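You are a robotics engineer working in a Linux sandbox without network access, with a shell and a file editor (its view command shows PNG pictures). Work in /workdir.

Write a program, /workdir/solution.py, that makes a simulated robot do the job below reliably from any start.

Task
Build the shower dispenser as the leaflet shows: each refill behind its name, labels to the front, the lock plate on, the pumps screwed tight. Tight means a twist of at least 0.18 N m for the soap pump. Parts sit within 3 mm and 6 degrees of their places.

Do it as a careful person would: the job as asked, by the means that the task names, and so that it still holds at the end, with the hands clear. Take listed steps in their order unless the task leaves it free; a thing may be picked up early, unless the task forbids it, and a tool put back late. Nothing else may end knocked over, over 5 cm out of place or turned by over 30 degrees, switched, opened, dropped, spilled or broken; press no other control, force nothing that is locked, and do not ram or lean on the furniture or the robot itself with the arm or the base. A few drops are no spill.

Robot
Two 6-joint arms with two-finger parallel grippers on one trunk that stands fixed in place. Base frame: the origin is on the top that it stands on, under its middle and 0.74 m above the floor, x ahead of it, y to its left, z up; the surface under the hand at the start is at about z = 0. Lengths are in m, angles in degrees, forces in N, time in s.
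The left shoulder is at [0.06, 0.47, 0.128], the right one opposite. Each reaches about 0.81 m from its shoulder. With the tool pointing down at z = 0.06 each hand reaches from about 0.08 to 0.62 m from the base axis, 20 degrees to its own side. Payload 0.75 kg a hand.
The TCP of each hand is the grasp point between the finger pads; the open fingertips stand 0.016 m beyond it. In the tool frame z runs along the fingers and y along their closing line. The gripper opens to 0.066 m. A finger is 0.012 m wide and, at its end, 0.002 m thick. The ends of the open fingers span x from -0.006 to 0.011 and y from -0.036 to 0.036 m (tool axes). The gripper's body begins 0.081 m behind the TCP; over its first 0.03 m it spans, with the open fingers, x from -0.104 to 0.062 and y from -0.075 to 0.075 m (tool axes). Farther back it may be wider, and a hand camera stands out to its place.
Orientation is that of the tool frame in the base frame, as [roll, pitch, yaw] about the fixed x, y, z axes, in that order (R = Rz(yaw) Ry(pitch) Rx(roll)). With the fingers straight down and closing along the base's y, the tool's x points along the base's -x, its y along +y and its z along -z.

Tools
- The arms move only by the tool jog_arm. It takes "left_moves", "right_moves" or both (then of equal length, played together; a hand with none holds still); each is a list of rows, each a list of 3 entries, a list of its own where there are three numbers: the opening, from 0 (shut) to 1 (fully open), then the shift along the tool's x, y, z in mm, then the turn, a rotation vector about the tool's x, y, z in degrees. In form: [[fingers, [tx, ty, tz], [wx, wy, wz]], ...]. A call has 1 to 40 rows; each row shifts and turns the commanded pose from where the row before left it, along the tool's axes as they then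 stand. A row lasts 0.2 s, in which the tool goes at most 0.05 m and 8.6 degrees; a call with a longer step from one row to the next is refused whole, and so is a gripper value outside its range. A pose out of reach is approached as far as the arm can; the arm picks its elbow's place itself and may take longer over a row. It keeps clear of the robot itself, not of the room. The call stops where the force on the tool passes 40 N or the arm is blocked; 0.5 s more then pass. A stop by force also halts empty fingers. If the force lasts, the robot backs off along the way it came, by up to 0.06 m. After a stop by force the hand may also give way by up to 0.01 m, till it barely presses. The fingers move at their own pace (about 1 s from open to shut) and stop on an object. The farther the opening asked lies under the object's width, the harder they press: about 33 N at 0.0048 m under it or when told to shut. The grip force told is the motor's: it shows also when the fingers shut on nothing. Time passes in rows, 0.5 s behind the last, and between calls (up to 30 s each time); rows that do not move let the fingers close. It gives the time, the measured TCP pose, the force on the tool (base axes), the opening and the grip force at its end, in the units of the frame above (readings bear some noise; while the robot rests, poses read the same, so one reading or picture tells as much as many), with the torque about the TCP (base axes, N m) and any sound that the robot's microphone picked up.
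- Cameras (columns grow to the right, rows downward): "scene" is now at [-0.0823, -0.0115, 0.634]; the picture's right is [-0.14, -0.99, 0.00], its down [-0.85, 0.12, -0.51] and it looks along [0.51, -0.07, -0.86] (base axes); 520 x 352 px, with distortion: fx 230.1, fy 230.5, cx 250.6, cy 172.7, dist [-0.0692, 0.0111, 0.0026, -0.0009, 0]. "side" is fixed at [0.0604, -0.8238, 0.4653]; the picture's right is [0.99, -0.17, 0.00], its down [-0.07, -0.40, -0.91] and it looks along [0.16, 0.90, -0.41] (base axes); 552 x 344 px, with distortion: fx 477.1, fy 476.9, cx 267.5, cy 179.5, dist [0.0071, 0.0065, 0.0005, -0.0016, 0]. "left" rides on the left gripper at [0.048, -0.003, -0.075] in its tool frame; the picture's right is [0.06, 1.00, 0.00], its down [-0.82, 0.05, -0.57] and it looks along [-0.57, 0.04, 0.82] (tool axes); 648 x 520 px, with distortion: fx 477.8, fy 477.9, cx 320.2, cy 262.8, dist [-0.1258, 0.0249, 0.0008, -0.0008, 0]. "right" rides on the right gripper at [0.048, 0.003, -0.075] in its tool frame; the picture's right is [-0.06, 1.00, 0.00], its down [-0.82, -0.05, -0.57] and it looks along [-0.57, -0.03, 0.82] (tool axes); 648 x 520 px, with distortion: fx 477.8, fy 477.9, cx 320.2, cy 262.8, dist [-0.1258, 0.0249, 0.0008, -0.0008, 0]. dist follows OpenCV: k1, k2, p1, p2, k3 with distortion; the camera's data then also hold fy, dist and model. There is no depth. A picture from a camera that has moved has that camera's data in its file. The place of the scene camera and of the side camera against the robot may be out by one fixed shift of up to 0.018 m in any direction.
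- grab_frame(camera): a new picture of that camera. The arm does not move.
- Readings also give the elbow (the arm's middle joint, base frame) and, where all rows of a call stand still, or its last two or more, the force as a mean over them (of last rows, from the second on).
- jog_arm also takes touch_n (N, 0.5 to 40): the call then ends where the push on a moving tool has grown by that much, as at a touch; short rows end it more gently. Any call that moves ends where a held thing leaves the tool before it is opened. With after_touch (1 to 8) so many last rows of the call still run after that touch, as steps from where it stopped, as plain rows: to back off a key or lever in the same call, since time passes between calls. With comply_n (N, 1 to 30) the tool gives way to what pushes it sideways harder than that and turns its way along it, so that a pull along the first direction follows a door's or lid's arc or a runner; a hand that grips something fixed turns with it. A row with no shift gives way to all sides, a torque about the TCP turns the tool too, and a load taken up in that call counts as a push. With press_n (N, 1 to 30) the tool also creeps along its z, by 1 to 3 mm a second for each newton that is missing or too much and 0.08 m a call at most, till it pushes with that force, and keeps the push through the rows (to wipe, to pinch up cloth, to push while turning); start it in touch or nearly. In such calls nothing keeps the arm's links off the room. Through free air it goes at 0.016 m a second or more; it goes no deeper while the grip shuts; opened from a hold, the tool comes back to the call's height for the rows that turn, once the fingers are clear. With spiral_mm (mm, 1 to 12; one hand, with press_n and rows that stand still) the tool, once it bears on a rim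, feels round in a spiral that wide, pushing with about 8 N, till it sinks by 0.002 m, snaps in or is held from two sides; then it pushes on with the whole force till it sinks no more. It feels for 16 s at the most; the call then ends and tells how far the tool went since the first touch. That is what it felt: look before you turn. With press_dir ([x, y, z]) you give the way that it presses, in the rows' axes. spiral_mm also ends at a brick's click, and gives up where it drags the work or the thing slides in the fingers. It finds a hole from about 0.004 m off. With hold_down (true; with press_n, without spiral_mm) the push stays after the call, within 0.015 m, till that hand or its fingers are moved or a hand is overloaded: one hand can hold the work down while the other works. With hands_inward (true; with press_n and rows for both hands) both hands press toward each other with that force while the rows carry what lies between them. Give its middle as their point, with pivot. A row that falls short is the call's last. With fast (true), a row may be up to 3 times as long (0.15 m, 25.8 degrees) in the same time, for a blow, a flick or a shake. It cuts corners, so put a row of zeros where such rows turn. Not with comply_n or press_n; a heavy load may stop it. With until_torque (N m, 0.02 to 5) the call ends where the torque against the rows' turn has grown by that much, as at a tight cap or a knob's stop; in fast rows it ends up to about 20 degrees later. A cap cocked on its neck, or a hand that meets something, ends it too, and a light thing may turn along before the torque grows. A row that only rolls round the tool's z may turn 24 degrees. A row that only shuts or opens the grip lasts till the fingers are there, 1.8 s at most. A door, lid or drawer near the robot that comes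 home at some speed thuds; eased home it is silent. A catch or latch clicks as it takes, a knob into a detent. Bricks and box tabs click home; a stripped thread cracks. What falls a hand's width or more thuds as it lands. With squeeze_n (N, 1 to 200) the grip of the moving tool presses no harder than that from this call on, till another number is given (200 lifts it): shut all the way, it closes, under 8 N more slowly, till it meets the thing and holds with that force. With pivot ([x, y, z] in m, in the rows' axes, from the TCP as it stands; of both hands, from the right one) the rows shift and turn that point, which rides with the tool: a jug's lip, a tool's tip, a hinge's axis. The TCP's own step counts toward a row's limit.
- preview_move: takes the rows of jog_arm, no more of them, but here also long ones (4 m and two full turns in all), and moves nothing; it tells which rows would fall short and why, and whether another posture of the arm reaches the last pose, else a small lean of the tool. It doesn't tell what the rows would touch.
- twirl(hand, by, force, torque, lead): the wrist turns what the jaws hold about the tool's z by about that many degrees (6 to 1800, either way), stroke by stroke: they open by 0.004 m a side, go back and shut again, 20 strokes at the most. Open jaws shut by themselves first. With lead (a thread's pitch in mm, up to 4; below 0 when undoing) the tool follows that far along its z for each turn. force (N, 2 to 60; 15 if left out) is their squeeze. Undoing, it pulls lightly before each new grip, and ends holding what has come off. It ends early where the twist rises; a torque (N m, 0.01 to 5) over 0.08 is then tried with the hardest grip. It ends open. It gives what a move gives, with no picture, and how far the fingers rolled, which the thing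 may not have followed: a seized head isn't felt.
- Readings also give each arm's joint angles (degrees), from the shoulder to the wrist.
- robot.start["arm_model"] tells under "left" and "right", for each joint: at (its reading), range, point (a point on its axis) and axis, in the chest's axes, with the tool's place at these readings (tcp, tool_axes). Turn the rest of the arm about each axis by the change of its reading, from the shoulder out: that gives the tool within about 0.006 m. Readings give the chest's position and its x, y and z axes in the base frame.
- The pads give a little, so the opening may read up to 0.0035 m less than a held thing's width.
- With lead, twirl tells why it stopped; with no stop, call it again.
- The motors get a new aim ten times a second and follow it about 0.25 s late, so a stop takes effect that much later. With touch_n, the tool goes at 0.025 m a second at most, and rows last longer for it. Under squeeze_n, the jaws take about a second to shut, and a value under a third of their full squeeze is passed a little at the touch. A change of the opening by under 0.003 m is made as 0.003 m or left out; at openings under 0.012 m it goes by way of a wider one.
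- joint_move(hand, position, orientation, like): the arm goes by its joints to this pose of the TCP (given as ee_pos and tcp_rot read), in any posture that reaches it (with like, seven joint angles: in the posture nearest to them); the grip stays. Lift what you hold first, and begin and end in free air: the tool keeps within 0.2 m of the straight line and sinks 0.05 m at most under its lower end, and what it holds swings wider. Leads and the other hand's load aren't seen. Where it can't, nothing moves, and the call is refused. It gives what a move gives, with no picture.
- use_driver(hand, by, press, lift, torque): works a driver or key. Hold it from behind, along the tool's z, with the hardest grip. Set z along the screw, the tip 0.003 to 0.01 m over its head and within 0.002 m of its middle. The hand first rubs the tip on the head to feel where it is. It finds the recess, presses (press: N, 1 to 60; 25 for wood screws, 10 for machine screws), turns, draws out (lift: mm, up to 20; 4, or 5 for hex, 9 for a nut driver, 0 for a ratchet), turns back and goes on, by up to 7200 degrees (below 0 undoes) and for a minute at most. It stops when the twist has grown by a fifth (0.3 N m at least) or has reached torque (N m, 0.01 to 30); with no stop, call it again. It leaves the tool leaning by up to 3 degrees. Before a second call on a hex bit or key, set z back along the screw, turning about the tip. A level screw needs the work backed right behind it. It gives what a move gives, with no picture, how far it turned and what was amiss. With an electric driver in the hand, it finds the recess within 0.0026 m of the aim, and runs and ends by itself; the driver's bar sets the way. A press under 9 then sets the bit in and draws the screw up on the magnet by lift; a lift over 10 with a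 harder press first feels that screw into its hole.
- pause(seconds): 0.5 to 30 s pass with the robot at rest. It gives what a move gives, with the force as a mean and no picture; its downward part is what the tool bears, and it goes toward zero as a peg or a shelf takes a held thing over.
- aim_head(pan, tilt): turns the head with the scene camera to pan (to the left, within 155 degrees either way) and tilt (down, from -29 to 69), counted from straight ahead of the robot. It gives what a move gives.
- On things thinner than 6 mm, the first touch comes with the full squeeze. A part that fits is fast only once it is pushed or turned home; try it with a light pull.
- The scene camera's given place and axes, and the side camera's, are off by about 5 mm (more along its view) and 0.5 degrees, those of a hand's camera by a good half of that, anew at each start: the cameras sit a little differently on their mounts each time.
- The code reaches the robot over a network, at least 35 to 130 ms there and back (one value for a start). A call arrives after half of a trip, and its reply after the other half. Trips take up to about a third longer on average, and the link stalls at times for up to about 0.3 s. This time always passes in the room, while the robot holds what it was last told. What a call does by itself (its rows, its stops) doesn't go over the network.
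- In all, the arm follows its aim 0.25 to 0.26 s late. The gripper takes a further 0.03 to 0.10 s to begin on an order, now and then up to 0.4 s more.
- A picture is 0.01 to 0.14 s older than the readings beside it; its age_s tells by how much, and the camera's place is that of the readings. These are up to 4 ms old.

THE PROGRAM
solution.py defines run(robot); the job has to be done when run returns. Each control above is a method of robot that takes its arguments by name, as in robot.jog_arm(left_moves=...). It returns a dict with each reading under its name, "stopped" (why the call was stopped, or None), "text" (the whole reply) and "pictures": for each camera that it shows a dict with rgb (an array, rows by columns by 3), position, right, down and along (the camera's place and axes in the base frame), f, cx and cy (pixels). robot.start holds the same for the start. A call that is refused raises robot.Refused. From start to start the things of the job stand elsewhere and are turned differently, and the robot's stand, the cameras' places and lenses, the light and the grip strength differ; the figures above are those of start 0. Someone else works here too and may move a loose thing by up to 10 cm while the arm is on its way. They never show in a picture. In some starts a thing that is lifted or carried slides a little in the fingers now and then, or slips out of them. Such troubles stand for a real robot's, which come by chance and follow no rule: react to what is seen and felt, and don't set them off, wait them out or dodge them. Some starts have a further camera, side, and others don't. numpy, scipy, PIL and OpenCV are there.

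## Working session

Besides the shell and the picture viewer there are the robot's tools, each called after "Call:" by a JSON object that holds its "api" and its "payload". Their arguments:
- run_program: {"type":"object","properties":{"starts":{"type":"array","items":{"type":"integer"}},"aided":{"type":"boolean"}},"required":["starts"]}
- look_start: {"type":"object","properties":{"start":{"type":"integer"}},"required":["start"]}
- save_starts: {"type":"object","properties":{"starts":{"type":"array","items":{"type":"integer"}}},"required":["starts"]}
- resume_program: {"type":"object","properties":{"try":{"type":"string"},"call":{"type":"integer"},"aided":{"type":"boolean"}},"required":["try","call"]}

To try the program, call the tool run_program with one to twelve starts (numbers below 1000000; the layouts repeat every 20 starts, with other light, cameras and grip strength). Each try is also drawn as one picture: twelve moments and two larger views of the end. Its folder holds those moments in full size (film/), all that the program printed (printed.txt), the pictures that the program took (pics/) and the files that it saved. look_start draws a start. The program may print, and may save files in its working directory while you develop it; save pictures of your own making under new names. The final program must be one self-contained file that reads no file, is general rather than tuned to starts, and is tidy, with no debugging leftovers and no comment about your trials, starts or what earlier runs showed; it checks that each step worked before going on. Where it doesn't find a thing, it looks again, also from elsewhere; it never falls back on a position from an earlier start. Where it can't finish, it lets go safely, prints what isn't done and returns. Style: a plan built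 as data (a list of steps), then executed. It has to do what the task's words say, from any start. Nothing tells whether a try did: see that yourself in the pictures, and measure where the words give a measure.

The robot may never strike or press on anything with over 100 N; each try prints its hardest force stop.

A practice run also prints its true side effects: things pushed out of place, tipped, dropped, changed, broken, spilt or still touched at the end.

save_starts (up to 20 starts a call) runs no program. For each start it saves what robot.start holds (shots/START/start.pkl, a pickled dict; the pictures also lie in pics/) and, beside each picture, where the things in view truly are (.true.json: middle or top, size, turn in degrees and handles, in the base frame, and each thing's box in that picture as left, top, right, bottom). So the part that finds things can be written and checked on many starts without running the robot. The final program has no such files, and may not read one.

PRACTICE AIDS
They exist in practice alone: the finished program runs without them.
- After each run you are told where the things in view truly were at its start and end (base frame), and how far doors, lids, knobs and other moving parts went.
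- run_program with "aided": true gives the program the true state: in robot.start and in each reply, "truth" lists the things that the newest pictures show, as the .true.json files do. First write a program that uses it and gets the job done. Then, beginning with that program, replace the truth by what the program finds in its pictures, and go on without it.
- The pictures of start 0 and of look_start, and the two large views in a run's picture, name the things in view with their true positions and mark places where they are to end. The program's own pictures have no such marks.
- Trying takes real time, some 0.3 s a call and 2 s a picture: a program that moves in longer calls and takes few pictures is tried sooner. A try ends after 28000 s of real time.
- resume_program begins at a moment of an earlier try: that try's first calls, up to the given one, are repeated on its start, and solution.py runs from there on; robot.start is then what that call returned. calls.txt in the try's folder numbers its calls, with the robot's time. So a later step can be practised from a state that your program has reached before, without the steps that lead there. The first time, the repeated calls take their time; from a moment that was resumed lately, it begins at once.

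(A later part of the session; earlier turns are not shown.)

```bash
cd /workdir; cat > dev/kin.py <<'EOF'
import numpy as np
from scipy.spatial.transform import Rotation as Rot
def rx(a): c,s=np.cos(a),np.sin(a); return np.array([[1,0,0],[0,c,-s],[0,s,c]])
def ry(a): c,s=np.cos(a),np.sin(a); return np.array([[c,0,s],[0,1,0],[-s,0,c]])
def rz(a): c,s=np.cos(a),np.sin(a); return np.array([[c,-s,0],[s,c,0],[0,0,1]])
def rpy(r): return Rot.from_euler('xyz', r, degrees=True).as_matrix()
SG={'left':-1,'right':1}
UP=np.array([0.0595,0,0.300]); FORE=0.300; TOOL=0.1997
def shoulder(h): return np.array([0.06,-0.47*SG[h],0.128])
def q6(j): return np.radians(np.delete(np.array(j,float),2))
def frames(h,q):
    s=SG[h]; S=shoulder(h)
    R1=rz(s*q[0]); R2=R1@ry(q[1]); E=S+R2@UP; R3=R2@ry(q[2]); W=E+R3[:,2]*FORE
    R4=R3@rz(s*q[3]); R5=R4@ry(q[4]); R6=R5@rz(s*q[5]); P=W+R6[:,2]*TOOL
    ax=np.array([s*R1[:,2],R1[:,1],R2[:,1],s*R3[:,2],R4[:,1],s*R5[:,2]]); pt=np.array([S,S,E,W,W,W])
    return P,R6,ax,pt
def fk(h,q): return frames(h,q)[:2]
def jac(h,q):
    P,R,ax,pt=frames(h,q); return np.vstack([np.cross(ax,P-pt).T,ax.T])
def ik(h,p,R,qn):
    s=SG[h]; W=p-R[:,2]*TOOL-shoulder(h)
    a=np.arctan2(W[1],W[0]); r=np.hypot(W[0],W[1]); d=np.linalg.norm(W); L=np.linalg.norm(UP); off=np.arctan2(UP[0],UP[2])
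    c=(d*d-L*L-FORE**2)/(2*L*FORE); g=np.arccos(np.clip(c,-1,1))
    q2=np.arctan2(r,W[2])-np.arctan2(FORE*np.sin(g),L+FORE*np.cos(g))-off; q3=g+off
    M=(rz(a)@ry(q2+q3)).T@R
    q5=np.arccos(np.clip(M[2,2],-1,1)); q4=np.arctan2(M[1,2],M[0,2]); q7=np.arctan2(M[2,1],-M[2,0])
    return np.array([s*a,q2,q3,s*q4,q5,s*q7])
EOF
cat > dev/an1.py <<'EOF'
import sys; sys.path.insert(0,'dev')
from kin import *
import pickle
np.set_printoptions(precision=2,suppress=True,linewidth=200)
log=pickle.load(open(sys.argv[1]+'/log.pkl','rb')); h=sys.argv[2]
s=log[0][2]
p=np.array(s[h+'_ee_pos']);R=rpy(s[h+'_tcp_rot'])
for n,k,o in log:
    if n=='jog_arm' and h+'_moves' in k:
        for _,t,w in k[h+'_moves']:
            p=p+R@np.array(t)/1000; R=R@Rot.from_rotvec(w,degrees=True).as_matrix()
    elif n!='start': continue
    q=q6(o[h+'_joint angles']); qm=ik(h,np.array(o[h+'_ee_pos']),rpy(o[h+'_tcp_rot']),q)
    qc=ik(h,p,R,q)
    tau=jac(h,q).T@np.r_[o[h+'_ft_force'],o[h+'_ft_torque']]
    print(np.degrees(q),np.degrees(qm-q),'cmd-q',np.degrees(qc-q),'tau',-tau)
EOF
python3 dev/an1.py runs/004_start6 left | head -60;  python3 dev/an1.py runs/003_start2 left;  python3 dev/an1.py runs/003_start2 right
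```

```text
[ 53.3  24.   55.5   0.1 101.9  52.9] [ 0.   -0.05  0.09 -0.06 -0.17  0.  ] cmd-q [ 0.   -0.05  0.09 -0.06 -0.17  0.  ] tau [ 0.02  0.21  0.06  0.02 -0.07  0.03]
[ 64.5  46.8  23.7   0.  110.   64.1] [-0.   -0.02 -0.04 -0.04  0.09  0.08] cmd-q [ 0.21 -1.25  2.49  0.   -1.74  0.61] tau [ 0.47 -2.19 -2.74  0.21 -2.42  0.06]
[ 64.5  47.5  22.7   0.  110.1  64.3] [ 0.02 -0.24  0.39 -0.09 -0.27  0.09] cmd-q [ 0.21 -1.95  3.49  0.   -1.84  0.41] tau [0.22 1.47 1.92 0.05 1.75 0.05]
[ 64.5  47.5  23.6  -0.2 109.6  64.4] [ 0.02 -0.09  0.06 -0.12 -0.05  0.12] cmd-q [ 0.21 -1.95  2.59  0.2  -1.34  0.31] tau [-0.06  1.24  2.27 -0.09  2.44  0.11]
[ 64.5  47.4  23.7  -0.2 109.6  64.4] [ 0.02  0.04 -0.11 -0.12  0.    0.12] cmd-q [ 0.21 -1.85  2.49  0.2  -1.34  0.31] tau [-0.12  1.08  2.15 -0.08  2.37  0.07]
[ 64.5  47.4  23.7  -0.2 109.6  64.4] [ 0.03  0.01 -0.04 -0.12 -0.03  0.13] cmd-q [ 0.21 -1.85  2.49  0.2  -1.34  0.31] tau [0.21 0.57 1.9  0.03 2.4  0.1 ]
[ 64.5  47.3  23.8  -0.2 109.6  64.5] [ 0.06  0.01 -0.02 -0.12 -0.06  0.05] cmd-q [ 0.21 -1.75  2.39  0.2  -1.34  0.21] tau [ 0.01  0.4   1.56 -0.04  2.03  0.06]
[ 64.5  47.4  24.3  -0.2 109.3  64.5] [ 0.04 -0.23  0.45 -0.11 -0.36  0.04] cmd-q [ 0.31 -2.14  2.44  0.2  -1.3   0.31] tau [-0.25  0.76  2.44 -0.11  3.03  0.11]
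[ 64.7  46.8  25.7  -0.3 108.6  64.7] [-0.04 -0.23  0.38  0.04 -0.26  0.08] cmd-q [ 0.2  -1.82  1.56  0.3  -0.85  0.2 ] tau [0.81 0.89 2.79 0.24 3.37 0.11]
[ 64.8  46.2  26.5  -0.3 108.2  64.8] [-0.    0.06 -0.01  0.05  0.04  0.12] cmd-q [ 0.2  -1.48  1.27  0.3  -0.69  0.2 ] tau [0.33 1.3  3.26 0.08 3.66 0.09]
[ 64.8  45.9  27.3  -0.3 107.8  64.9] [ 0.04  0.14 -0.24  0.    0.18  0.05] cmd-q [ 0.29 -1.45  0.96  0.3  -0.52  0.19] tau [0.09 0.86 2.96 0.02 3.52 0.08]
[ 65.   45.9  27.3  -0.3 107.8  65. ] [ 0.04  0.12 -0.18  0.    0.15  0.05] cmd-q [ 0.19 -1.7   1.44  0.3  -0.74  0.19] tau [0.38 1.31 3.12 0.13 3.41 0.13]
[ 65.1  45.6  28.   -0.3 107.4  65.1] [-0.05 -0.06  0.08  0.05 -0.03  0.08] cmd-q [ 0.19 -1.64  1.2   0.3  -0.56  0.19] tau [-0.02  1.96  3.5  -0.04  3.41  0.11]
[ 65.1  45.4  28.4  -0.3 107.2  65.2] [ 0.03 -0.05  0.1  -0.04 -0.1   0.03] cmd-q [ 0.28 -1.68  1.25  0.3  -0.56  0.18] tau [0.47 1.53 3.46 0.14 3.63 0.07]
[ 65.4  45.3  28.6  -0.3 107.1  65.4] [-0.01 -0.09  0.22 -0.04 -0.18 -0.01] cmd-q [ 0.08 -1.82  1.49  0.3  -0.67  0.08] tau [0.31 0.59 1.9  0.12 2.23 0.1 ]
[ 65.4  45.2  28.2  -0.3 107.6  65.4] [-0.01  0.05 -0.11 -0.04  0.01 -0.01] cmd-q [-0.02 -1.48  1.45  0.3  -0.96 -0.02] tau [ 0.2  -2.1  -2.18  0.03 -1.44  0.02]
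[ 65.4  45.2  28.1  -0.3 107.6  65.4] [-0.01  0.16 -0.29 -0.04  0.17 -0.01] cmd-q [-0.11 -1.24  1.1   0.3  -0.76 -0.11] tau [-0.2  -1.2  -1.12 -0.12 -0.65  0.02]
[ 65.4  45.2  28.1  -0.3 107.5  65.4] [-0.   -0.   -0.01 -0.05 -0.05 -0.01] cmd-q [-0.21 -1.    0.64  0.3  -0.44 -0.21] tau [ 0.09 -0.52 -0.17 -0.    0.15 -0.03]
[ 65.4  45.1  27.4  -0.3 108.   65.4] [-0.02  0.14 -0.17 -0.06  0.04 -0.03] cmd-q [-0.31 -0.65  0.86  0.3  -0.72 -0.31] tau [-0.02 -1.95 -2.7  -0.02 -2.32 -0.02]
[ 65.4  45.1  27.3  -0.3 108.1  65.4] [-0.03  0.1  -0.08 -0.06 -0.01 -0.04] cmd-q [-0.4  -0.38  0.47  0.3  -0.59 -0.4 ] tau [-0.12 -1.31 -2.03 -0.07 -1.87 -0.05]
[ 65.3  45.3  26.4  -0.3 108.4  65.4] [-0.02 -0.08  0.25  0.02 -0.18 -0.01] cmd-q [-0.4  -0.32  0.86  0.3  -0.65 -0.5 ] tau [ 0.   -1.92 -3.2  -0.01 -3.12 -0.1 ]
[ 65.2  45.5  26.   -0.3 108.7  65.3] [-0.02 -0.11  0.19  0.02 -0.19 -0.01] cmd-q [-0.39 -0.24  0.74  0.3  -0.7  -0.49] tau [ 0.29 -1.95 -3.1   0.07 -2.99 -0.09]
[ 65.1  46.1  24.9  -0.3 109.2  65.2] [ 0.03  0.15 -0.36 -0.03  0.2   0.02] cmd-q [-0.39 -0.55  1.29  0.3  -0.94 -0.49] tau [-0.15 -1.45 -2.81 -0.07 -3.   -0.1 ]
[ 65.1  46.3  25.6  -0.3 108.5  65.1] [-0.05 -0.11  0.22 -0.02 -0.1   0.05] cmd-q [-0.44 -1.35  1.73  0.3  -0.78 -0.44] tau [ 0.07  0.79  1.95  0.01  2.22 -0.09]
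[ 65.   46.3  25.8  -0.3 108.4  65.1] [ 0.04  0.09 -0.26 -0.06  0.17  0.02] cmd-q [-0.38 -1.91  2.59  0.3  -1.18 -0.48] tau [-0.37  1.63  2.65 -0.15  2.57 -0.05]
[ 65.   45.7  27.8  -0.3 107.6  65.1] [-0.01  0.13 -0.28  0.01  0.14  0.  ] cmd-q [-0.43 -1.85  1.59  0.3  -0.84 -0.53] tau [ 0.15  1.56  3.44  0.08  3.62 -0.06]
[ 64.9  45.5  28.1  -0.3 107.4  65. ] [ 0.06 -0.08  0.24 -0.04 -0.22  0.06] cmd-q [-0.37 -2.15  2.24  0.3  -1.08 -0.47] tau [-0.28  1.39  3.14 -0.13  3.31 -0.05]
[ 64.8  45.   29.2  -0.3 106.9  64.9] [ 0.06 -0.09  0.07 -0.05 -0.13  0.07] cmd-q [-0.32 -2.14  2.04  0.3  -1.   -0.42] tau [ 0.3   0.94  3.22  0.13  3.69 -0.05]
[ 64.8  44.9  29.3  -0.3 106.8  64.9] [ 0.02 -0.08  0.13 -0.05 -0.1   0.02] cmd-q [-0.36 -2.5   2.8   0.3  -1.3  -0.46] tau [ 0.15  0.69  2.07  0.06  2.33 -0.08]
[ 64.6  44.3  30.2  -0.3 106.5  64.8] [ 0.06 -0.05  0.2  -0.05 -0.2   0.06] cmd-q [-0.21 -2.35  2.73  0.3  -1.38 -0.41] tau [-0.34  1.13  3.2  -0.15  3.45 -0.08]
[ 64.6  43.4  32.1  -0.3 105.5  64.7] [ 0.02  0.11 -0.22 -0.05  0.06  0.03] cmd-q [-0.26 -1.89  1.63  0.3  -0.75 -0.36] tau [-0.12  1.47  3.67 -0.    3.72 -0.1 ]
[ 64.6  43.3  32.   -0.3 105.8  64.7] [-0.01  0.05  0.03 -0.04 -0.01 -0.  ] cmd-q [-0.21 -1.35  0.93  0.3  -0.68 -0.31] tau [-0.22 -1.59 -1.79 -0.1  -1.18 -0.08]
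[ 64.6  43.3  30.6  -0.3 106.5  64.7] [-0.   -0.    0.01 -0.02  0.    0.11] cmd-q [-0.16 -0.9   1.5   0.3  -1.   -0.26] tau [-0.38 -1.55 -2.9  -0.17 -2.73 -0.02]
[ 64.6  43.3  30.5  -0.3 106.6  64.7] [-0.01  0.1  -0.12 -0.02  0.03  0.11] cmd-q [-0.12 -0.44  0.74  0.3  -0.7  -0.22] tau [-0.08 -1.51 -2.2  -0.08 -1.88 -0.06]
[ 64.6  43.5  29.8  -0.3 106.9  64.7] [-0.03  0.12 -0.23 -0.02  0.1   0.07] cmd-q [-0.07 -0.15  0.54  0.3  -0.58 -0.17] tau [-0.27 -1.97 -2.88 -0.09 -2.45 -0.  ]
[ 64.6  44.1  28.7  -0.3 107.4  64.7] [-0.01 -0.12  0.19  0.02 -0.18  0.11] cmd-q [-0.03 -0.25  0.69  0.3  -0.64 -0.13] tau [ 0.26 -1.88 -3.36  0.06 -3.23  0.01]
[ 64.6  44.1  28.6  -0.3 107.4  64.7] [ 0.03 -0.11  0.24 -0.07 -0.18  0.12] cmd-q [ 0.02  0.29 -0.21  0.3  -0.18 -0.08] tau [-0.31 -1.77 -3.11 -0.11 -2.98  0.04]
[ 64.6  45.   27.   -0.3 108.1  64.7] [ 0.    0.01  0.02 -0.02  0.06  0.1 ] cmd-q [ 0.06 -0.05  0.33  0.3  -0.38 -0.04] tau [ 0.37 -1.74 -3.05  0.09 -3.    0.03]
[ 64.6  46.1  24.7  -0.3 109.4  64.7] [ 0.    0.29 -0.54 -0.03  0.23  0.09] cmd-q [ 0.11 -0.55  1.49  0.3  -1.14  0.01] tau [ 0.32 -1.4  -2.64  0.1  -2.8   0.02]
[ 64.6  46.4  25.8  -0.3 108.4  64.7] [-0.   -0.08  0.2   0.03 -0.17  0.11] cmd-q [ 0.11 -1.07  1.01  0.3  -0.54  0.01] tau [0.06 0.92 2.27 0.02 2.57 0.05]
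[ 64.6  46.3  25.9  -0.3 108.5  64.7] [ 0.02  0.15 -0.21 -0.06  0.08  0.11] cmd-q [ 0.11 -1.18  1.5   0.3  -1.02  0.01] tau [ 0.24 -1.16 -1.27  0.04 -0.96  0.03]
[ 64.6  46.4  26.2  -0.3 108.   64.7] [ 0.04 -0.1   0.22 -0.06 -0.22  0.03] cmd-q [ 0.11 -1.47  1.77  0.3  -0.9   0.01] tau [-0.14  1.4   2.5  -0.05  2.52  0.03]
[ 64.6  46.4  26.3  -0.3 107.9  64.7] [ 0.02 -0.09  0.16  0.03 -0.13  0.04] cmd-q [ 0.11 -1.66  2.22  0.3  -1.16  0.01] tau [-0.09  1.18  2.31 -0.    2.4   0.02]
[ 64.6  46.4  26.3  -0.3 107.9  64.7] [ 0.02 -0.16  0.28  0.03 -0.18  0.03] cmd-q [ 0.11 -1.84  2.75  0.3  -1.52  0.01] tau [ 0.16 -0.24  0.39  0.01  0.75  0.02]
[ 64.6  46.5  27.4  -0.3 107.1  64.7] [ 0.02 -0.1   0.09 -0.01 -0.13  0.03] cmd-q [ 0.11 -2.1   2.17  0.3  -1.06  0.01] tau [0.28 1.03 3.   0.05 3.44 0.  ]
[ 64.6  46.4  27.6  -0.3 106.9  64.7] [ 0.06 -0.07  0.21 -0.05 -0.1   0.06] cmd-q [ 0.11 -2.16  2.47  0.3  -1.2   0.01] tau [0.2  1.4  3.16 0.06 3.37 0.07]
[ 64.6  46.4  27.8  -0.3 106.7  64.7] [ 0.05 -0.1   0.28 -0.   -0.22  0.06] cmd-q [ 0.11 -2.32  2.75  0.3  -1.33  0.01] tau [0.25 1.64 3.2  0.11 3.24 0.04]
[ 64.6  46.2  28.3  -0.3 106.5  64.7] [ 0.08 -0.03  0.03 -0.05 -0.06  0.08] cmd-q [ 0.11 -1.96  1.77  0.3  -0.8   0.01] tau [-0.5   1.73  3.45 -0.19  3.48  0.03]
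[ 64.6  46.1  28.4  -0.3 106.7  64.7] [ 0.05 -0.04  0.13 -0.04 -0.12  0.05] cmd-q [ 0.11 -1.7   1.17  0.3  -0.66  0.01] tau [-0.14 -0.63  0.19 -0.05  0.76  0.03]
[ 64.7  46.1  28.4  -0.3 106.7  64.7] [-0.06 -0.03  0.03 -0.04 -0.03  0.05] cmd-q [ 0.01 -1.54  0.65  0.3  -0.32  0.01] tau [ 0.42 -0.55  0.32  0.16  0.88  0.03]
[ 64.7  46.   27.8  -0.3 107.2  64.7] [-0.05  0.02  0.03  0.    0.03  0.06] cmd-q [ 0.01 -1.26  0.72  0.3  -0.46  0.01] tau [-0.03 -1.12 -0.6  -0.05  0.01  0.1 ]
[ 64.7  46.   27.8  -0.3 107.4  64.7] [-0.03 -0.03  0.07 -0.04 -0.07  0.07] cmd-q [ 0.01 -1.07  0.17  0.3  -0.3   0.01] tau [ 0.19 -1.5  -1.03  0.05 -0.3   0.08]
[ 64.7  45.8  26.   -0.3 108.4  64.8] [-0.01  0.01  0.04 -0.02 -0.06 -0.02] cmd-q [ 0.01 -0.68  1.4   0.3  -0.92 -0.09] tau [ 0.49 -1.87 -2.87  0.14 -2.7   0.06]
[ 64.7  46.5  24.3  -0.3 109.4  64.8] [-0.02 -0.03 -0.02 -0.03  0.03 -0.03] cmd-q [ 0.01 -1.17  2.51  0.3  -1.54 -0.09] tau [ 0.35 -1.71 -2.72  0.1  -2.71  0.01]
[ 64.7  46.6  24.   -0.3 109.7  64.8] [-0.01 -0.02 -0.01 -0.07  0.01 -0.04] cmd-q [ 0.01 -1.05  2.19  0.3  -1.44 -0.09] tau [ 0.21 -1.52 -2.4   0.1  -2.39  0.04]
[ 64.7  46.2  26.8  -0.2 107.5  64.7] [-0.02  0.05 -0.18 -0.02  0.08  0.11] cmd-q [-0.07 -1.67  1.33  0.42 -0.61 -0.  ] tau [-0.06  1.3   3.13 -0.01  3.47  0.02]
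[ 64.7  45.1  29.    0.  106.   64.7] [-0.02 -0.15  0.19 -0.09 -0.18  0.06] cmd-q [-0.15 -1.5   0.87  0.45 -0.37 -0.03] tau [-0.04  1.57  3.48  0.    3.63 -0.03]
[ 64.7  44.4  30.2   0.5 105.1  64.7] [-0.04  0.   -0.    0.05 -0.11  0.1 ] cmd-q [-0.23 -1.66  1.27  0.17 -0.67 -0.06] tau [ 0.    1.38  3.54  0.05  3.76 -0.06]
[ 64.7  43.4  32.1   0.5 103.6  64.7] [-0.01 -0.07  0.06 -0.02 -0.08  0.1 ] cmd-q [-0.31 -1.46  0.86  0.39 -0.31 -0.09] tau [-0.28  1.23  3.61 -0.1   3.84 -0.09]
[ 64.5  42.4  33.9   0.9 102.4  64.7] [-0.01  0.03 -0.11 -0.06  0.11  0.08] cmd-q [-0.19 -1.21  0.46  0.21 -0.21 -0.13] tau [-0.34  1.5   3.8  -0.11  3.79 -0.09]
[51.6 15.3 68.6  0.1 97.4 51.3] [ 0.06  0.    0.01 -0.1  -0.04  0.05] cmd-q [ 0.06  0.    0.01 -0.1  -0.04  0.05] tau [ 0.16  0.14  0.09  0.1  -0.   -0.04]
[ 69.7  16.3  64.7 -22.8  90.2  67.6] [ 0.03  0.04 -0.02 -0.07  0.01  0.03] cmd-q [ 0.06  0.67 -1.23 -0.47  0.21  0.1 ] tau [ 0.73 -0.86 -2.83 -0.27 -2.1   0.1 ]
[ 69.7  17.   63.5 -23.7  90.3  67.7] [ 0.07  0.06 -0.11 -0.07 -0.01  0.01] cmd-q [ 0.11  0.55 -1.13 -0.07  0.21  0.12] tau [ 1.34 -1.05 -3.24 -0.16 -2.33  0.01]
[ 56.8  32.   40.7 -20.9  92.7  53.5] [-0.05  0.06 -0.06 -0.02 -0.01  0.11] cmd-q [-0.18  0.07  0.2   0.3  -0.51 -0.17] tau [ 1.25 -1.59 -3.34 -0.06 -2.97 -0.08]
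[ 56.8  32.2  40.7 -20.3  92.2  53.1] [-0.05  0.01  0.   -0.04  0.02  0.06] cmd-q [-0.39 -0.82  2.01 -0.04 -1.05 -0.11] tau [-0.79  1.5   2.11  0.06  1.48 -0.12]
[ 79.6  40.1  26.   -0.9 114.4  78.6] [-0.01 -0.08  0.16 -0.09 -0.14  0.09] cmd-q [-0.31  0.06 -0.4   0.84  0.1   0.49] tau [ 0.06 -1.09 -2.03  0.07 -2.09  0.07]
[ 79.6  46.2  13.3   0.1 120.8  79.5] [-0.01  0.73 -1.57 -0.05  0.85  0.02] cmd-q [-0.4   0.14 -0.67  0.89  0.05  0.53] tau [-0.08  0.48 -0.2   0.01 -0.83  0.08]
[ 79.4  46.5  12.8   0.4 120.7  79.9] [-0.01  0.8  -1.58 -0.05  0.83  0.07] cmd-q [-14.99   0.85  -1.58  24.    -0.05  17.6 ] tau [0.41 0.2  0.2  0.15 0.19 0.05]
[ 79.   46.4  13.    1.1 120.6  80. ] [-0.03 -0.68  1.43 -0.04 -0.79 -0.  ] cmd-q [-28.54   4.21  -1.78  44.15  -4.21  33.27] tau [-0.12 -0.2  -0.14 -0.02 -0.08  0.01]
[ 81.1  38.1  31.3  20.9 112.6  89.7] [ 0.01  0.23 -0.33  0.01  0.2   0.12] cmd-q [-28.51  11.65 -20.08  42.41  -5.87  31.88] tau [1.23 1.11 2.84 0.18 3.   0.05]
[ 81.3  37.9  31.1  22.  113.4  90. ] [ 0.04  0.03 -0.09 -0.07  0.12  0.07] cmd-q [-28.78  11.21 -19.88  41.75  -6.89  31.27] tau [-0.28 -2.13 -1.57  0.32 -0.53 -0.03]
[79.  32.8 59.  20.  91.5 78.2] [ 0.01  0.02 -0.05 -0.02 -0.1   0.12] cmd-q [-22.06  23.81 -47.78  39.97   7.42  37.59] tau [ 0.32  1.14  2.74 -0.46  1.94 -0.12]
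[78.4 32.8 59.6 19.7 91.1 78. ] [ 0.03 -0.04  0.11 -0.08 -0.13  0.1 ] cmd-q [-21.52  24.56 -48.38  40.32   8.24  37.87] tau [-0.05  0.47  0.98 -0.28  0.72 -0.1 ]
[ 48.4  -3.7 101.    0.8  83.1  48.7] [-0.02  0.03 -0.03  0.02  0.04  0.08] cmd-q [-10.08   0.22   7.17  35.3    8.22  25.29] tau [ 0.17  0.2   2.35 -0.09  1.39 -0.07]
[ 48.7  -5.  102.1   0.1  82.6  48.7] [-0.03 -0.02 -0.   -0.05 -0.03 -0.04] cmd-q [-9.73  0.92  5.61 35.27  9.18 25.9 ] tau [-0.06  0.34  2.28 -0.07  1.26  0.02]
[ 53.4 -34.7 126.7   0.   87.   52.8] [ 0.01  0.06 -0.02  0.01 -0.04  0.  ] cmd-q [  1.14   9.63 -14.18  38.53   8.65  43.94] tau [0.17 0.27 1.62 0.24 0.8  0.12]
[ 53.3 -34.1 126.8   0.   87.2  53.2] [ 0.05  0.02  0.01 -0.08  0.    0.06] cmd-q [  1.01   9.63 -13.82  39.14   8.5   43.37] tau [-0.2   0.09  0.31 -0.19  0.18 -0.04]
[ 74.4  -9.9 108.4   0.   82.7  74.7] [ 0.01  0.1  -0.09 -0.03  0.03  0.01] cmd-q [-17.49  14.17 -24.37  39.35  11.5   24.13] tau [ 0.32 -0.85 -2.42  0.25 -1.12  0.09]
[ 74.6  -9.5 107.    0.   82.6  74.8] [-0.05  0.02 -0.07 -0.03  0.05  0.06] cmd-q [-18.12  14.25 -24.54  38.91  11.58  24.05] tau [ 0.32 -0.55 -2.31  0.26 -1.25 -0.02]
[ 51.2 -24.  100.9   0.5 103.5  51.3] [ 0.09 -0.01  0.02 -0.02 -0.04  0.1 ] cmd-q [-16.46   9.34  -8.07  38.29  11.14  35.74] tau [ 0.15 -1.   -1.31  0.13  0.03 -0.12]
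[51.9 16.4 67.   0.1 97.9 51.5] [ 0.06  0.04 -0.03 -0.02  0.03  0.06] cmd-q [ 0.06  0.04 -0.03 -0.02  0.03  0.06] tau [ 0.27  0.07 -0.21  0.11 -0.19  0.01]
[ 36.3 -21.7  97.8   0.2 103.3  36.6] [-0.01 -0.02  0.02 -0.03 -0.02  0.03] cmd-q [ 0.08  0.03  0.19 -0.2   0.38 -0.22] tau [-0.24  0.23  1.81 -0.19  0.97 -0.09]
[ 36.2 -21.8  98.1   0.2 103.9  36.1] [ 0.03 -0.06  0.01  0.   -0.05  0.08] cmd-q [ 0.28  0.18  0.07 -0.37  0.17  0.04] tau [-0.13  0.05  0.97 -0.16  0.58 -0.1 ]
[ 36.2 -21.8  98.1   0.2 103.7  36.1] [-0.01 -0.03 -0.06 -0.03 -0.03  0.03] cmd-q [ 0.43  0.37 -0.04 -0.57  0.19  0.24] tau [-0.05  0.31  1.5  -0.04  0.59  0.05]
[ 71.9 -28.  118.8  -0.3  88.8  71.6] [ 0.06 -0.    0.03 -0.08 -0.07  0.16] cmd-q [ 0.05  0.76 -0.05  0.18  0.38  0.25] tau [-0.04  0.48  1.21  0.01  0.27  0.09]
[ 72.3 -27.9 118.9  -0.4  88.7  72. ] [ 0.04  0.06 -0.03 -0.05  0.03  0.15] cmd-q [-0.27  1.01 -0.09  0.66  0.51  0.13] tau [0.07 0.65 1.   0.13 0.07 0.09]
[ 45.5 -37.  125.2   0.2  92.6 -14.1] [-0.07 -0.07  0.05  0.02  0.   -0.06] cmd-q [ 0.01  0.31 -0.07 -0.19  0.52 -0.08] tau [-0.25  0.27  1.76 -0.46  0.69 -0.1 ]
[ 45.2 -37.5 125.3   0.   92.4 -14.8] [-0.11 -0.02  0.06  0.05 -0.02 -0.1 ] cmd-q [-0.03  0.35 -0.33 -0.21  0.55 -0.14] tau [-0.04 -0.05  1.3  -0.25  0.68 -0.12]
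[ 68.3  -9.1 103.   -0.4  86.8 127.8] [ 0.04  0.07 -0.1  -0.05  0.06  0.07] cmd-q [-0.14  0.57 -0.77  0.39  0.11  0.26] tau [ 0.09 -0.31 -2.31  0.07 -1.28  0.1 ]
[ 68.3  -8.9 102.7  -0.1  86.2 128.7] [-0.   -0.02 -0.05 -0.04  0.06  0.01] cmd-q [-0.28  0.56 -0.95  0.53  0.28 -0.31] tau [-0.04 -0.86 -2.04  0.13 -0.85  0.1 ]
[ 59.5  -5.5 104.2   0.4  80.5 148.9] [ 0.03 -0.02  0.02 -0.02 -0.02  0.07] cmd-q [-0.25  0.53  0.15  0.19  0.11  0.26] tau [-0.03  1.04  1.04 -0.04 -0.02  0.04]
[ 59.3  -5.5 105.1   0.3  80.2 149.3] [-0.03  0.   -0.   -0.06 -0.01  0.02] cmd-q [-0.2   0.47  0.25 -0.09  0.29  0.26] tau [0.1  0.83 1.56 0.07 0.57 0.1 ]
```

```bash
cd /workdir; ls runs/004_start6/pics | head -12; python3 - <<'EOF'
import cv2,numpy as np,glob
f=sorted(glob.glob('runs/004_start6/pics/*left.png'))[1]
im=cv2.imread(f)[::-1,::-1]
g=(255*(im/255.)**0.6).astype(np.uint8)
cv2.imwrite('tmp/a.png',cv2.resize(g,None,fx=2.5,fy=2.5,interpolation=cv2.INTER_CUBIC))
def crop(f,x0,y0,x1,y1,s):
    im=cv2.imread('runs/003_start2/pics/'+f)[::-1,::-1][y0:y1,x0:x1]
    g=(255*(im/255.)**0.6).astype(np.uint8)
    return cv2.resize(g,None,fx=s,fy=s,interpolation=cv2.INTER_CUBIC)
a=np.hstack([crop('050_right.png',240,110,440,330,4),crop('040_right.png',210,240,410,460,4)])
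b=np.hstack([crop('028_left.png',240,180,440,400,4),crop('043_right.png',280,0,480,220,4)])
cv2.imwrite('tmp/b.png',np.vstack([a,b]))
EOF
```

```text
000_left.json
000_left.png
000_right.json
000_right.png
000_scene.json
000_scene.png
000_side.json
000_side.png
004_left.json
004_left.png
006_left.json
006_left.png
```

View /workdir/tmp/a.png

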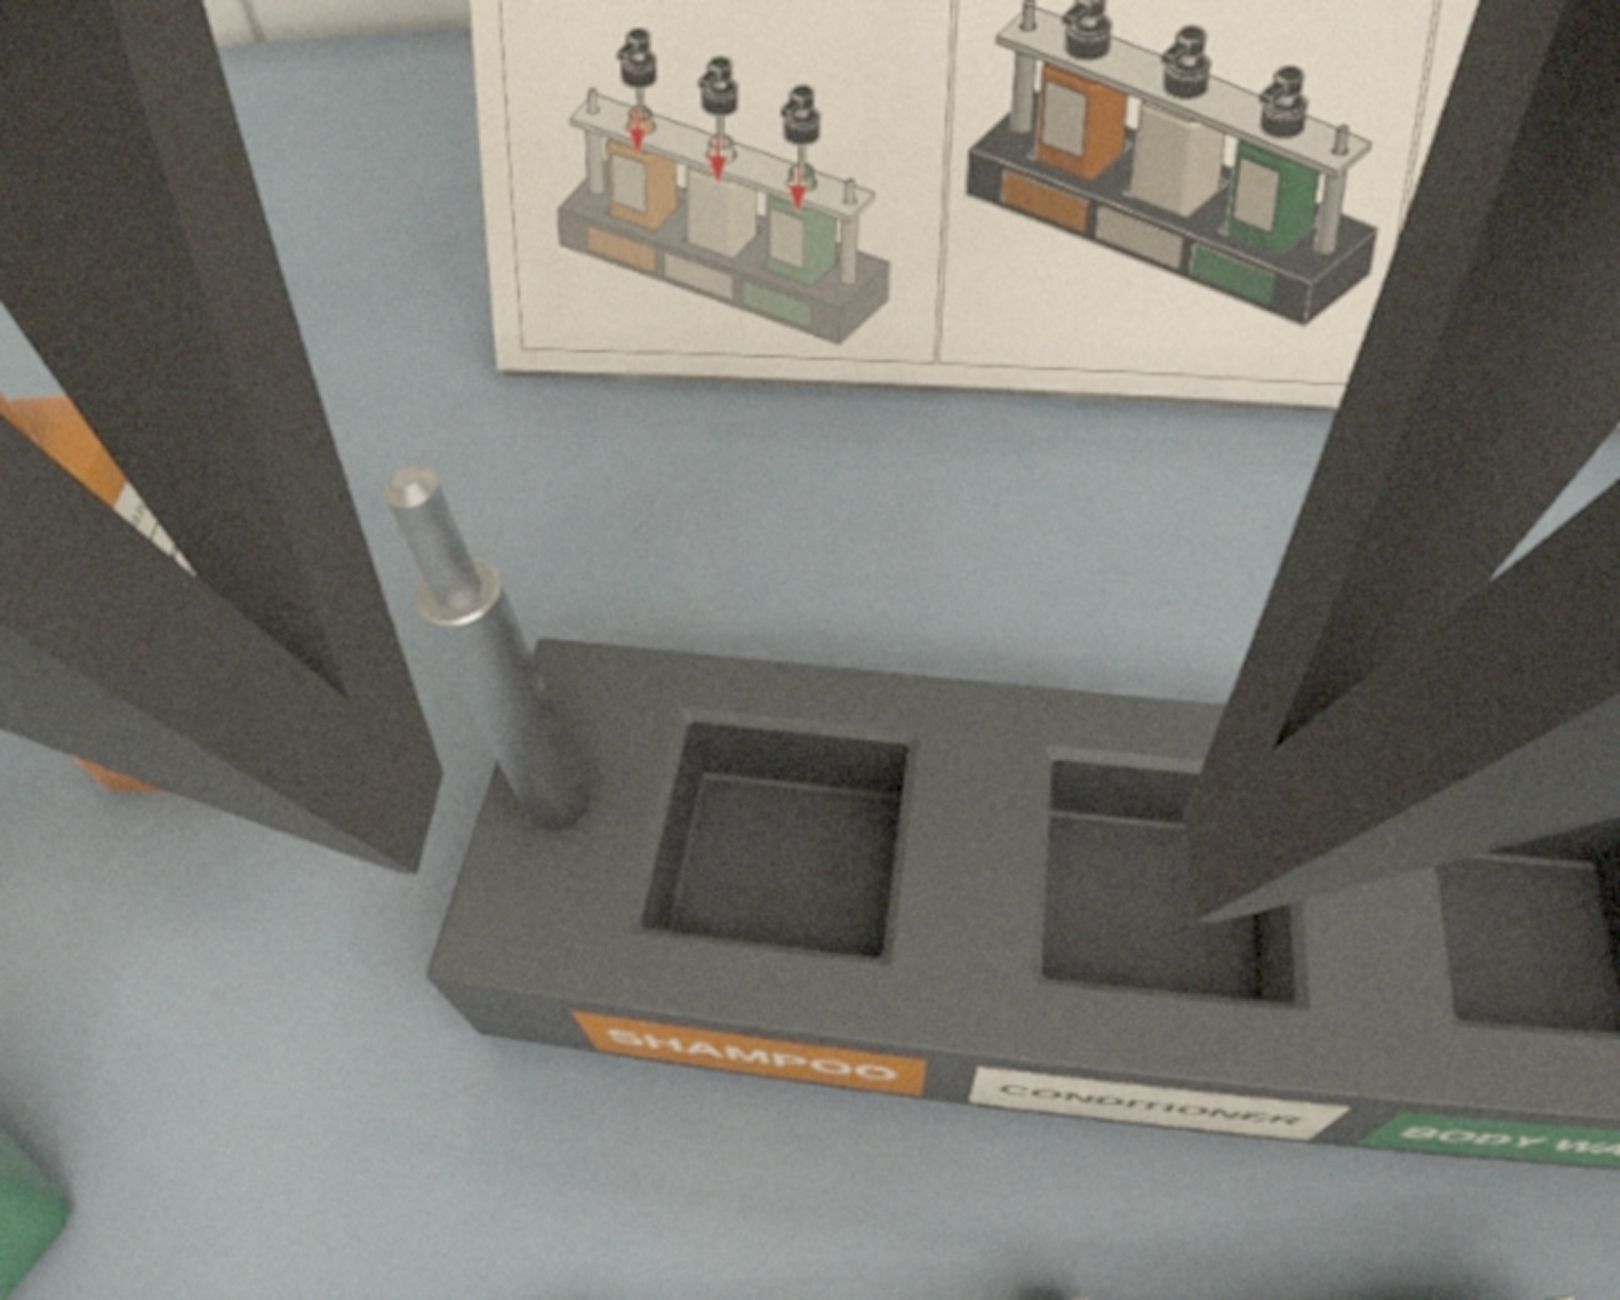

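View /workdir/tmp/b.png

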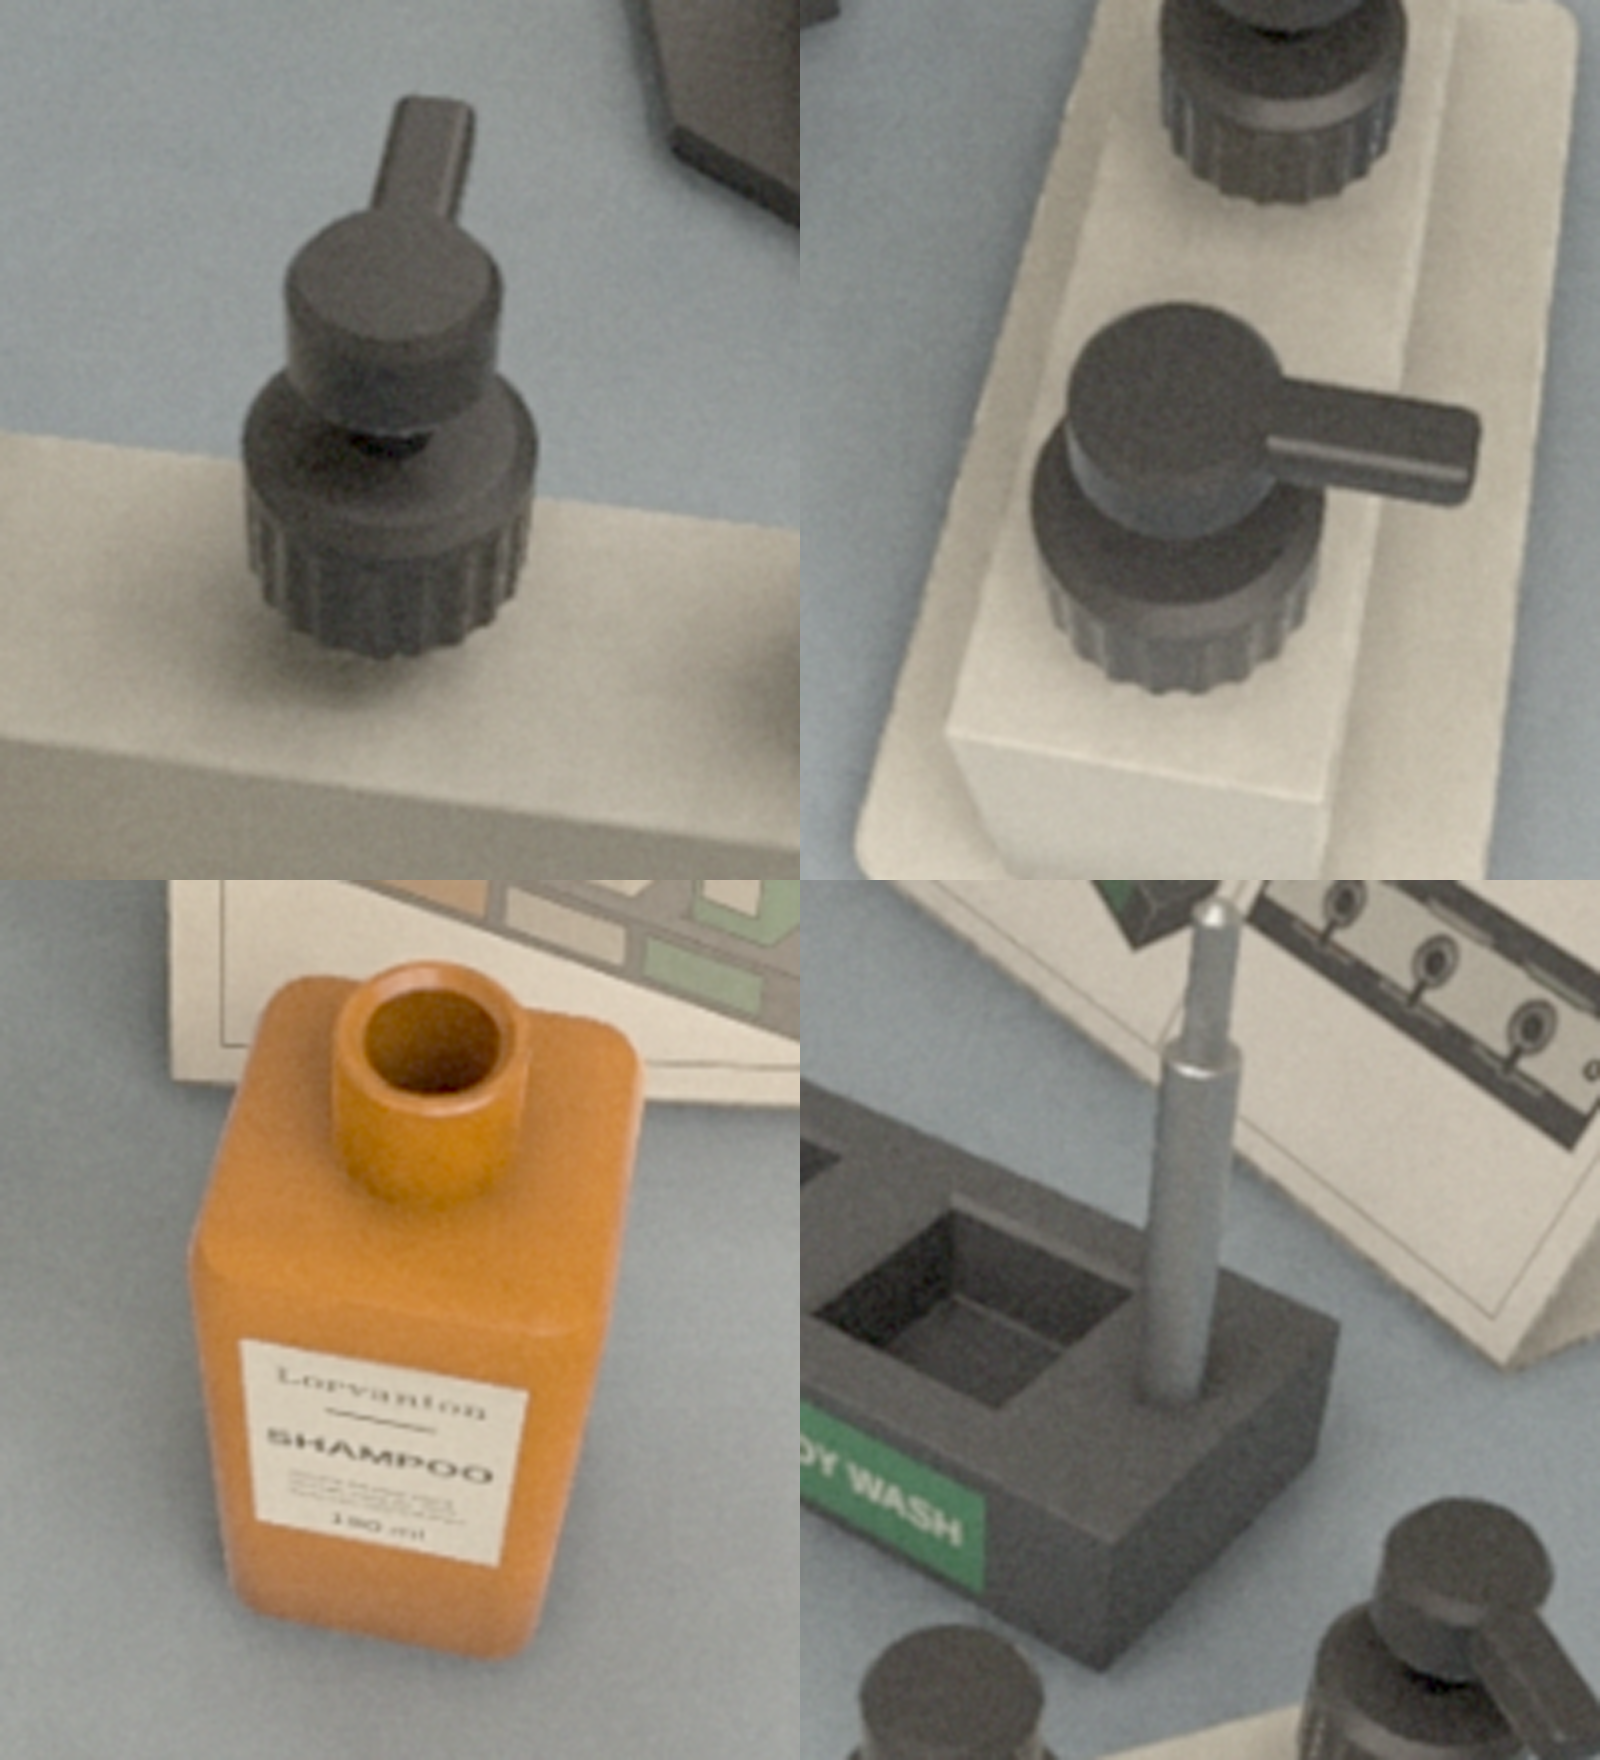

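```bash
cd /workdir; cat > dev/base1.py <<'EOF'
import pickle, time, os
DOWN=np.diag([-1.,1,-1]); rad=np.radians
LIM=np.radians([[-175,175],[-104,70],[22,178],[-175,175],[-105,124],[-173,173]])
def okq(q): return bool(np.all(q>LIM[:,0]) and np.all(q<LIM[:,1]))
class B:
    def __init__(s,robot):
        s.r=robot; s.last=robot.start; s.log=[('start',{},robot.start)]; s.op={'left':1,'right':1}; s.v=True
    def call(s,name,**k):
        o=getattr(s.r,name)(**k); s.log.append((name,k,o))
        if 'left_ee_pos' in o: s.last=o
        if o.get('stopped'): print(len(s.log)-1,name,'STOP',o['stopped'])
        return o
    def pose(s,h): return np.array(s.last[h+'_ee_pos']),rpy(s.last[h+'_tcp_rot'])
    def q(s,h): return q6(s.last[h+'_joint angles'])
    def rows(s,h,poses):
        rows=[]
        for (p0,R0),(p1,R1) in zip(poses,poses[1:]):
            rows.append([s.op[h],(R0.T@(p1-p0)*1000).tolist(),Rot.from_matrix(R0.T@R1).as_rotvec(degrees=True).tolist()])
        return rows
    def send(s,h,rows,**k):
        for i in range(0,len(rows),40):
            o=s.call('jog_arm',**{h+'_moves':rows[i:i+40]},**k)
            if o['stopped']: break
        return o
    def goq(s,h,q1,**k):
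        q0=s.q(h)
        for n in range(1,200):
            rows=s.rows(h,[fk(h,q0+(q1-q0)*t) for t in np.linspace(0,1,n+1)])
            if max(np.linalg.norm(r[1]) for r in rows)<35 and max(np.linalg.norm(r[2]) for r in rows)<8: break
        return s.send(h,rows,**k)
    def line(s,h,p,R,step=0.03,**k):
        p0,R0=s.pose(h); p=np.array(p,float); rv=Rot.from_matrix(R0.T@R).as_rotvec()
        n=int(max(1,np.ceil(np.linalg.norm(p-p0)/step),np.ceil(np.linalg.norm(rv)/rad(7))))
        return s.send(h,s.rows(h,[(p0+(p-p0)*t,R0@Rot.from_rotvec(rv*t).as_matrix()) for t in np.linspace(0,1,n+1)]),**k)
    def go(s,h,p,R,**k):
        q=ik(h,np.array(p,float),R,None)
        if not okq(q): print('unreachable',h,p,np.degrees(q).round()); return None
        return s.goq(h,q,**k)
    def grip(s,h,v,**k):
        s.op[h]=v; return s.call('jog_arm',**{h+'_moves':[[v,[0,0,0],[0,0,0]]]},**k)
    def pic(s,c): return s.call('grab_frame',camera=c)
    def save(s):
        for n,k,o in s.log:
            for p in o.get('pictures',{}).values(): p['rgb']=np.asarray(p['rgb'],np.uint8)
        pickle.dump(s.log,open('log.pkl','wb'))
def truths(o):
    T={}
    for t in o['truth']:
        n=t['name']
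        if n=='soap pump': T.setdefault('pumps',[]).append(t)
        else: T[n]=t
    return T
PARK={'left':np.array([0.2,0.42,0.3]),'right':np.array([0.2,-0.42,0.3])}
EOF
cat > dev/e3.py <<'EOF'
def run(robot):
    b=B(robot); rng=np.random.default_rng(1)
    try:
        T=truths(robot.start)
        for h in ('left','right'): b.go(h,PARK[h],rz(-SG[h]*rad(-30))@DOWN)
        b.pic('scene')
        for h in ('left','right'):
            names=['dispenser holder']*5+['lock plate']*2+(['pump stand']*3 if h=='right' else ['shampoo refill','conditioner refill','body wash refill'])
            poses=[]
            while len(poses)<34:
                n=names[len(poses)%len(names)]; c=np.array(T[n]['centre'])
                if n=='dispenser holder':
                    a=rad(T[n]['yaw']); c=c+np.array([np.cos(a),np.sin(a),0])*rng.uniform(-.09,.09); c[2]=0.04
                d=rng.uniform(0.17,0.32); az=rng.uniform(-np.pi,np.pi); tilt=rng.choice([0,0,rng.uniform(0,0.6)])
                R=Rot.from_rotvec(tilt*np.array([np.cos(az),np.sin(az),0])).as_matrix()@rz(rng.uniform(-np.pi,np.pi))@DOWN
                p=c-R@(np.array([0.048,0,-0.075])+d*np.array([-0.45,0,0.89]))
                q=ik(h,p,R,None)
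                if p[2]<0.2 or not okq(q) or p[0]>T['leaflet']['centre'][0]-0.17 or p[0]<0.13: continue
                if np.hypot(*(p-R[:,2]*TOOL-shoulder(h))[:2])<0.2: continue
                poses.append(q)
            poses.sort(key=lambda q:q[5])
            for q in poses:
                q0=b.q(h)
                if min(fk(h,q0+(q-q0)*t)[0][2] for t in np.linspace(0,1,12))<0.19: continue
                b.goq(h,q); b.pic(h)
            b.go(h,PARK[h]+[0.2,0,0],rz(-SG[h]*rad(20))@DOWN)
            b.go(h,PARK[h]+[0.22,-0.1*SG[h],-0.1],rz(SG[h]*rad(0))@ry(rad(20))@DOWN)
            for v in (1,0.8,0.6,0.4,0.2,0.0):
                b.grip(h,v); b.grip(h,v); b.pic(h)
            b.grip(h,1)
            b.go(h,PARK[h],rz(-SG[h]*rad(-30))@DOWN)
    finally:
        b.save()
EOF
cat dev/kin.py dev/base1.py dev/e3.py > solution.py
```

```text
(no output)
```

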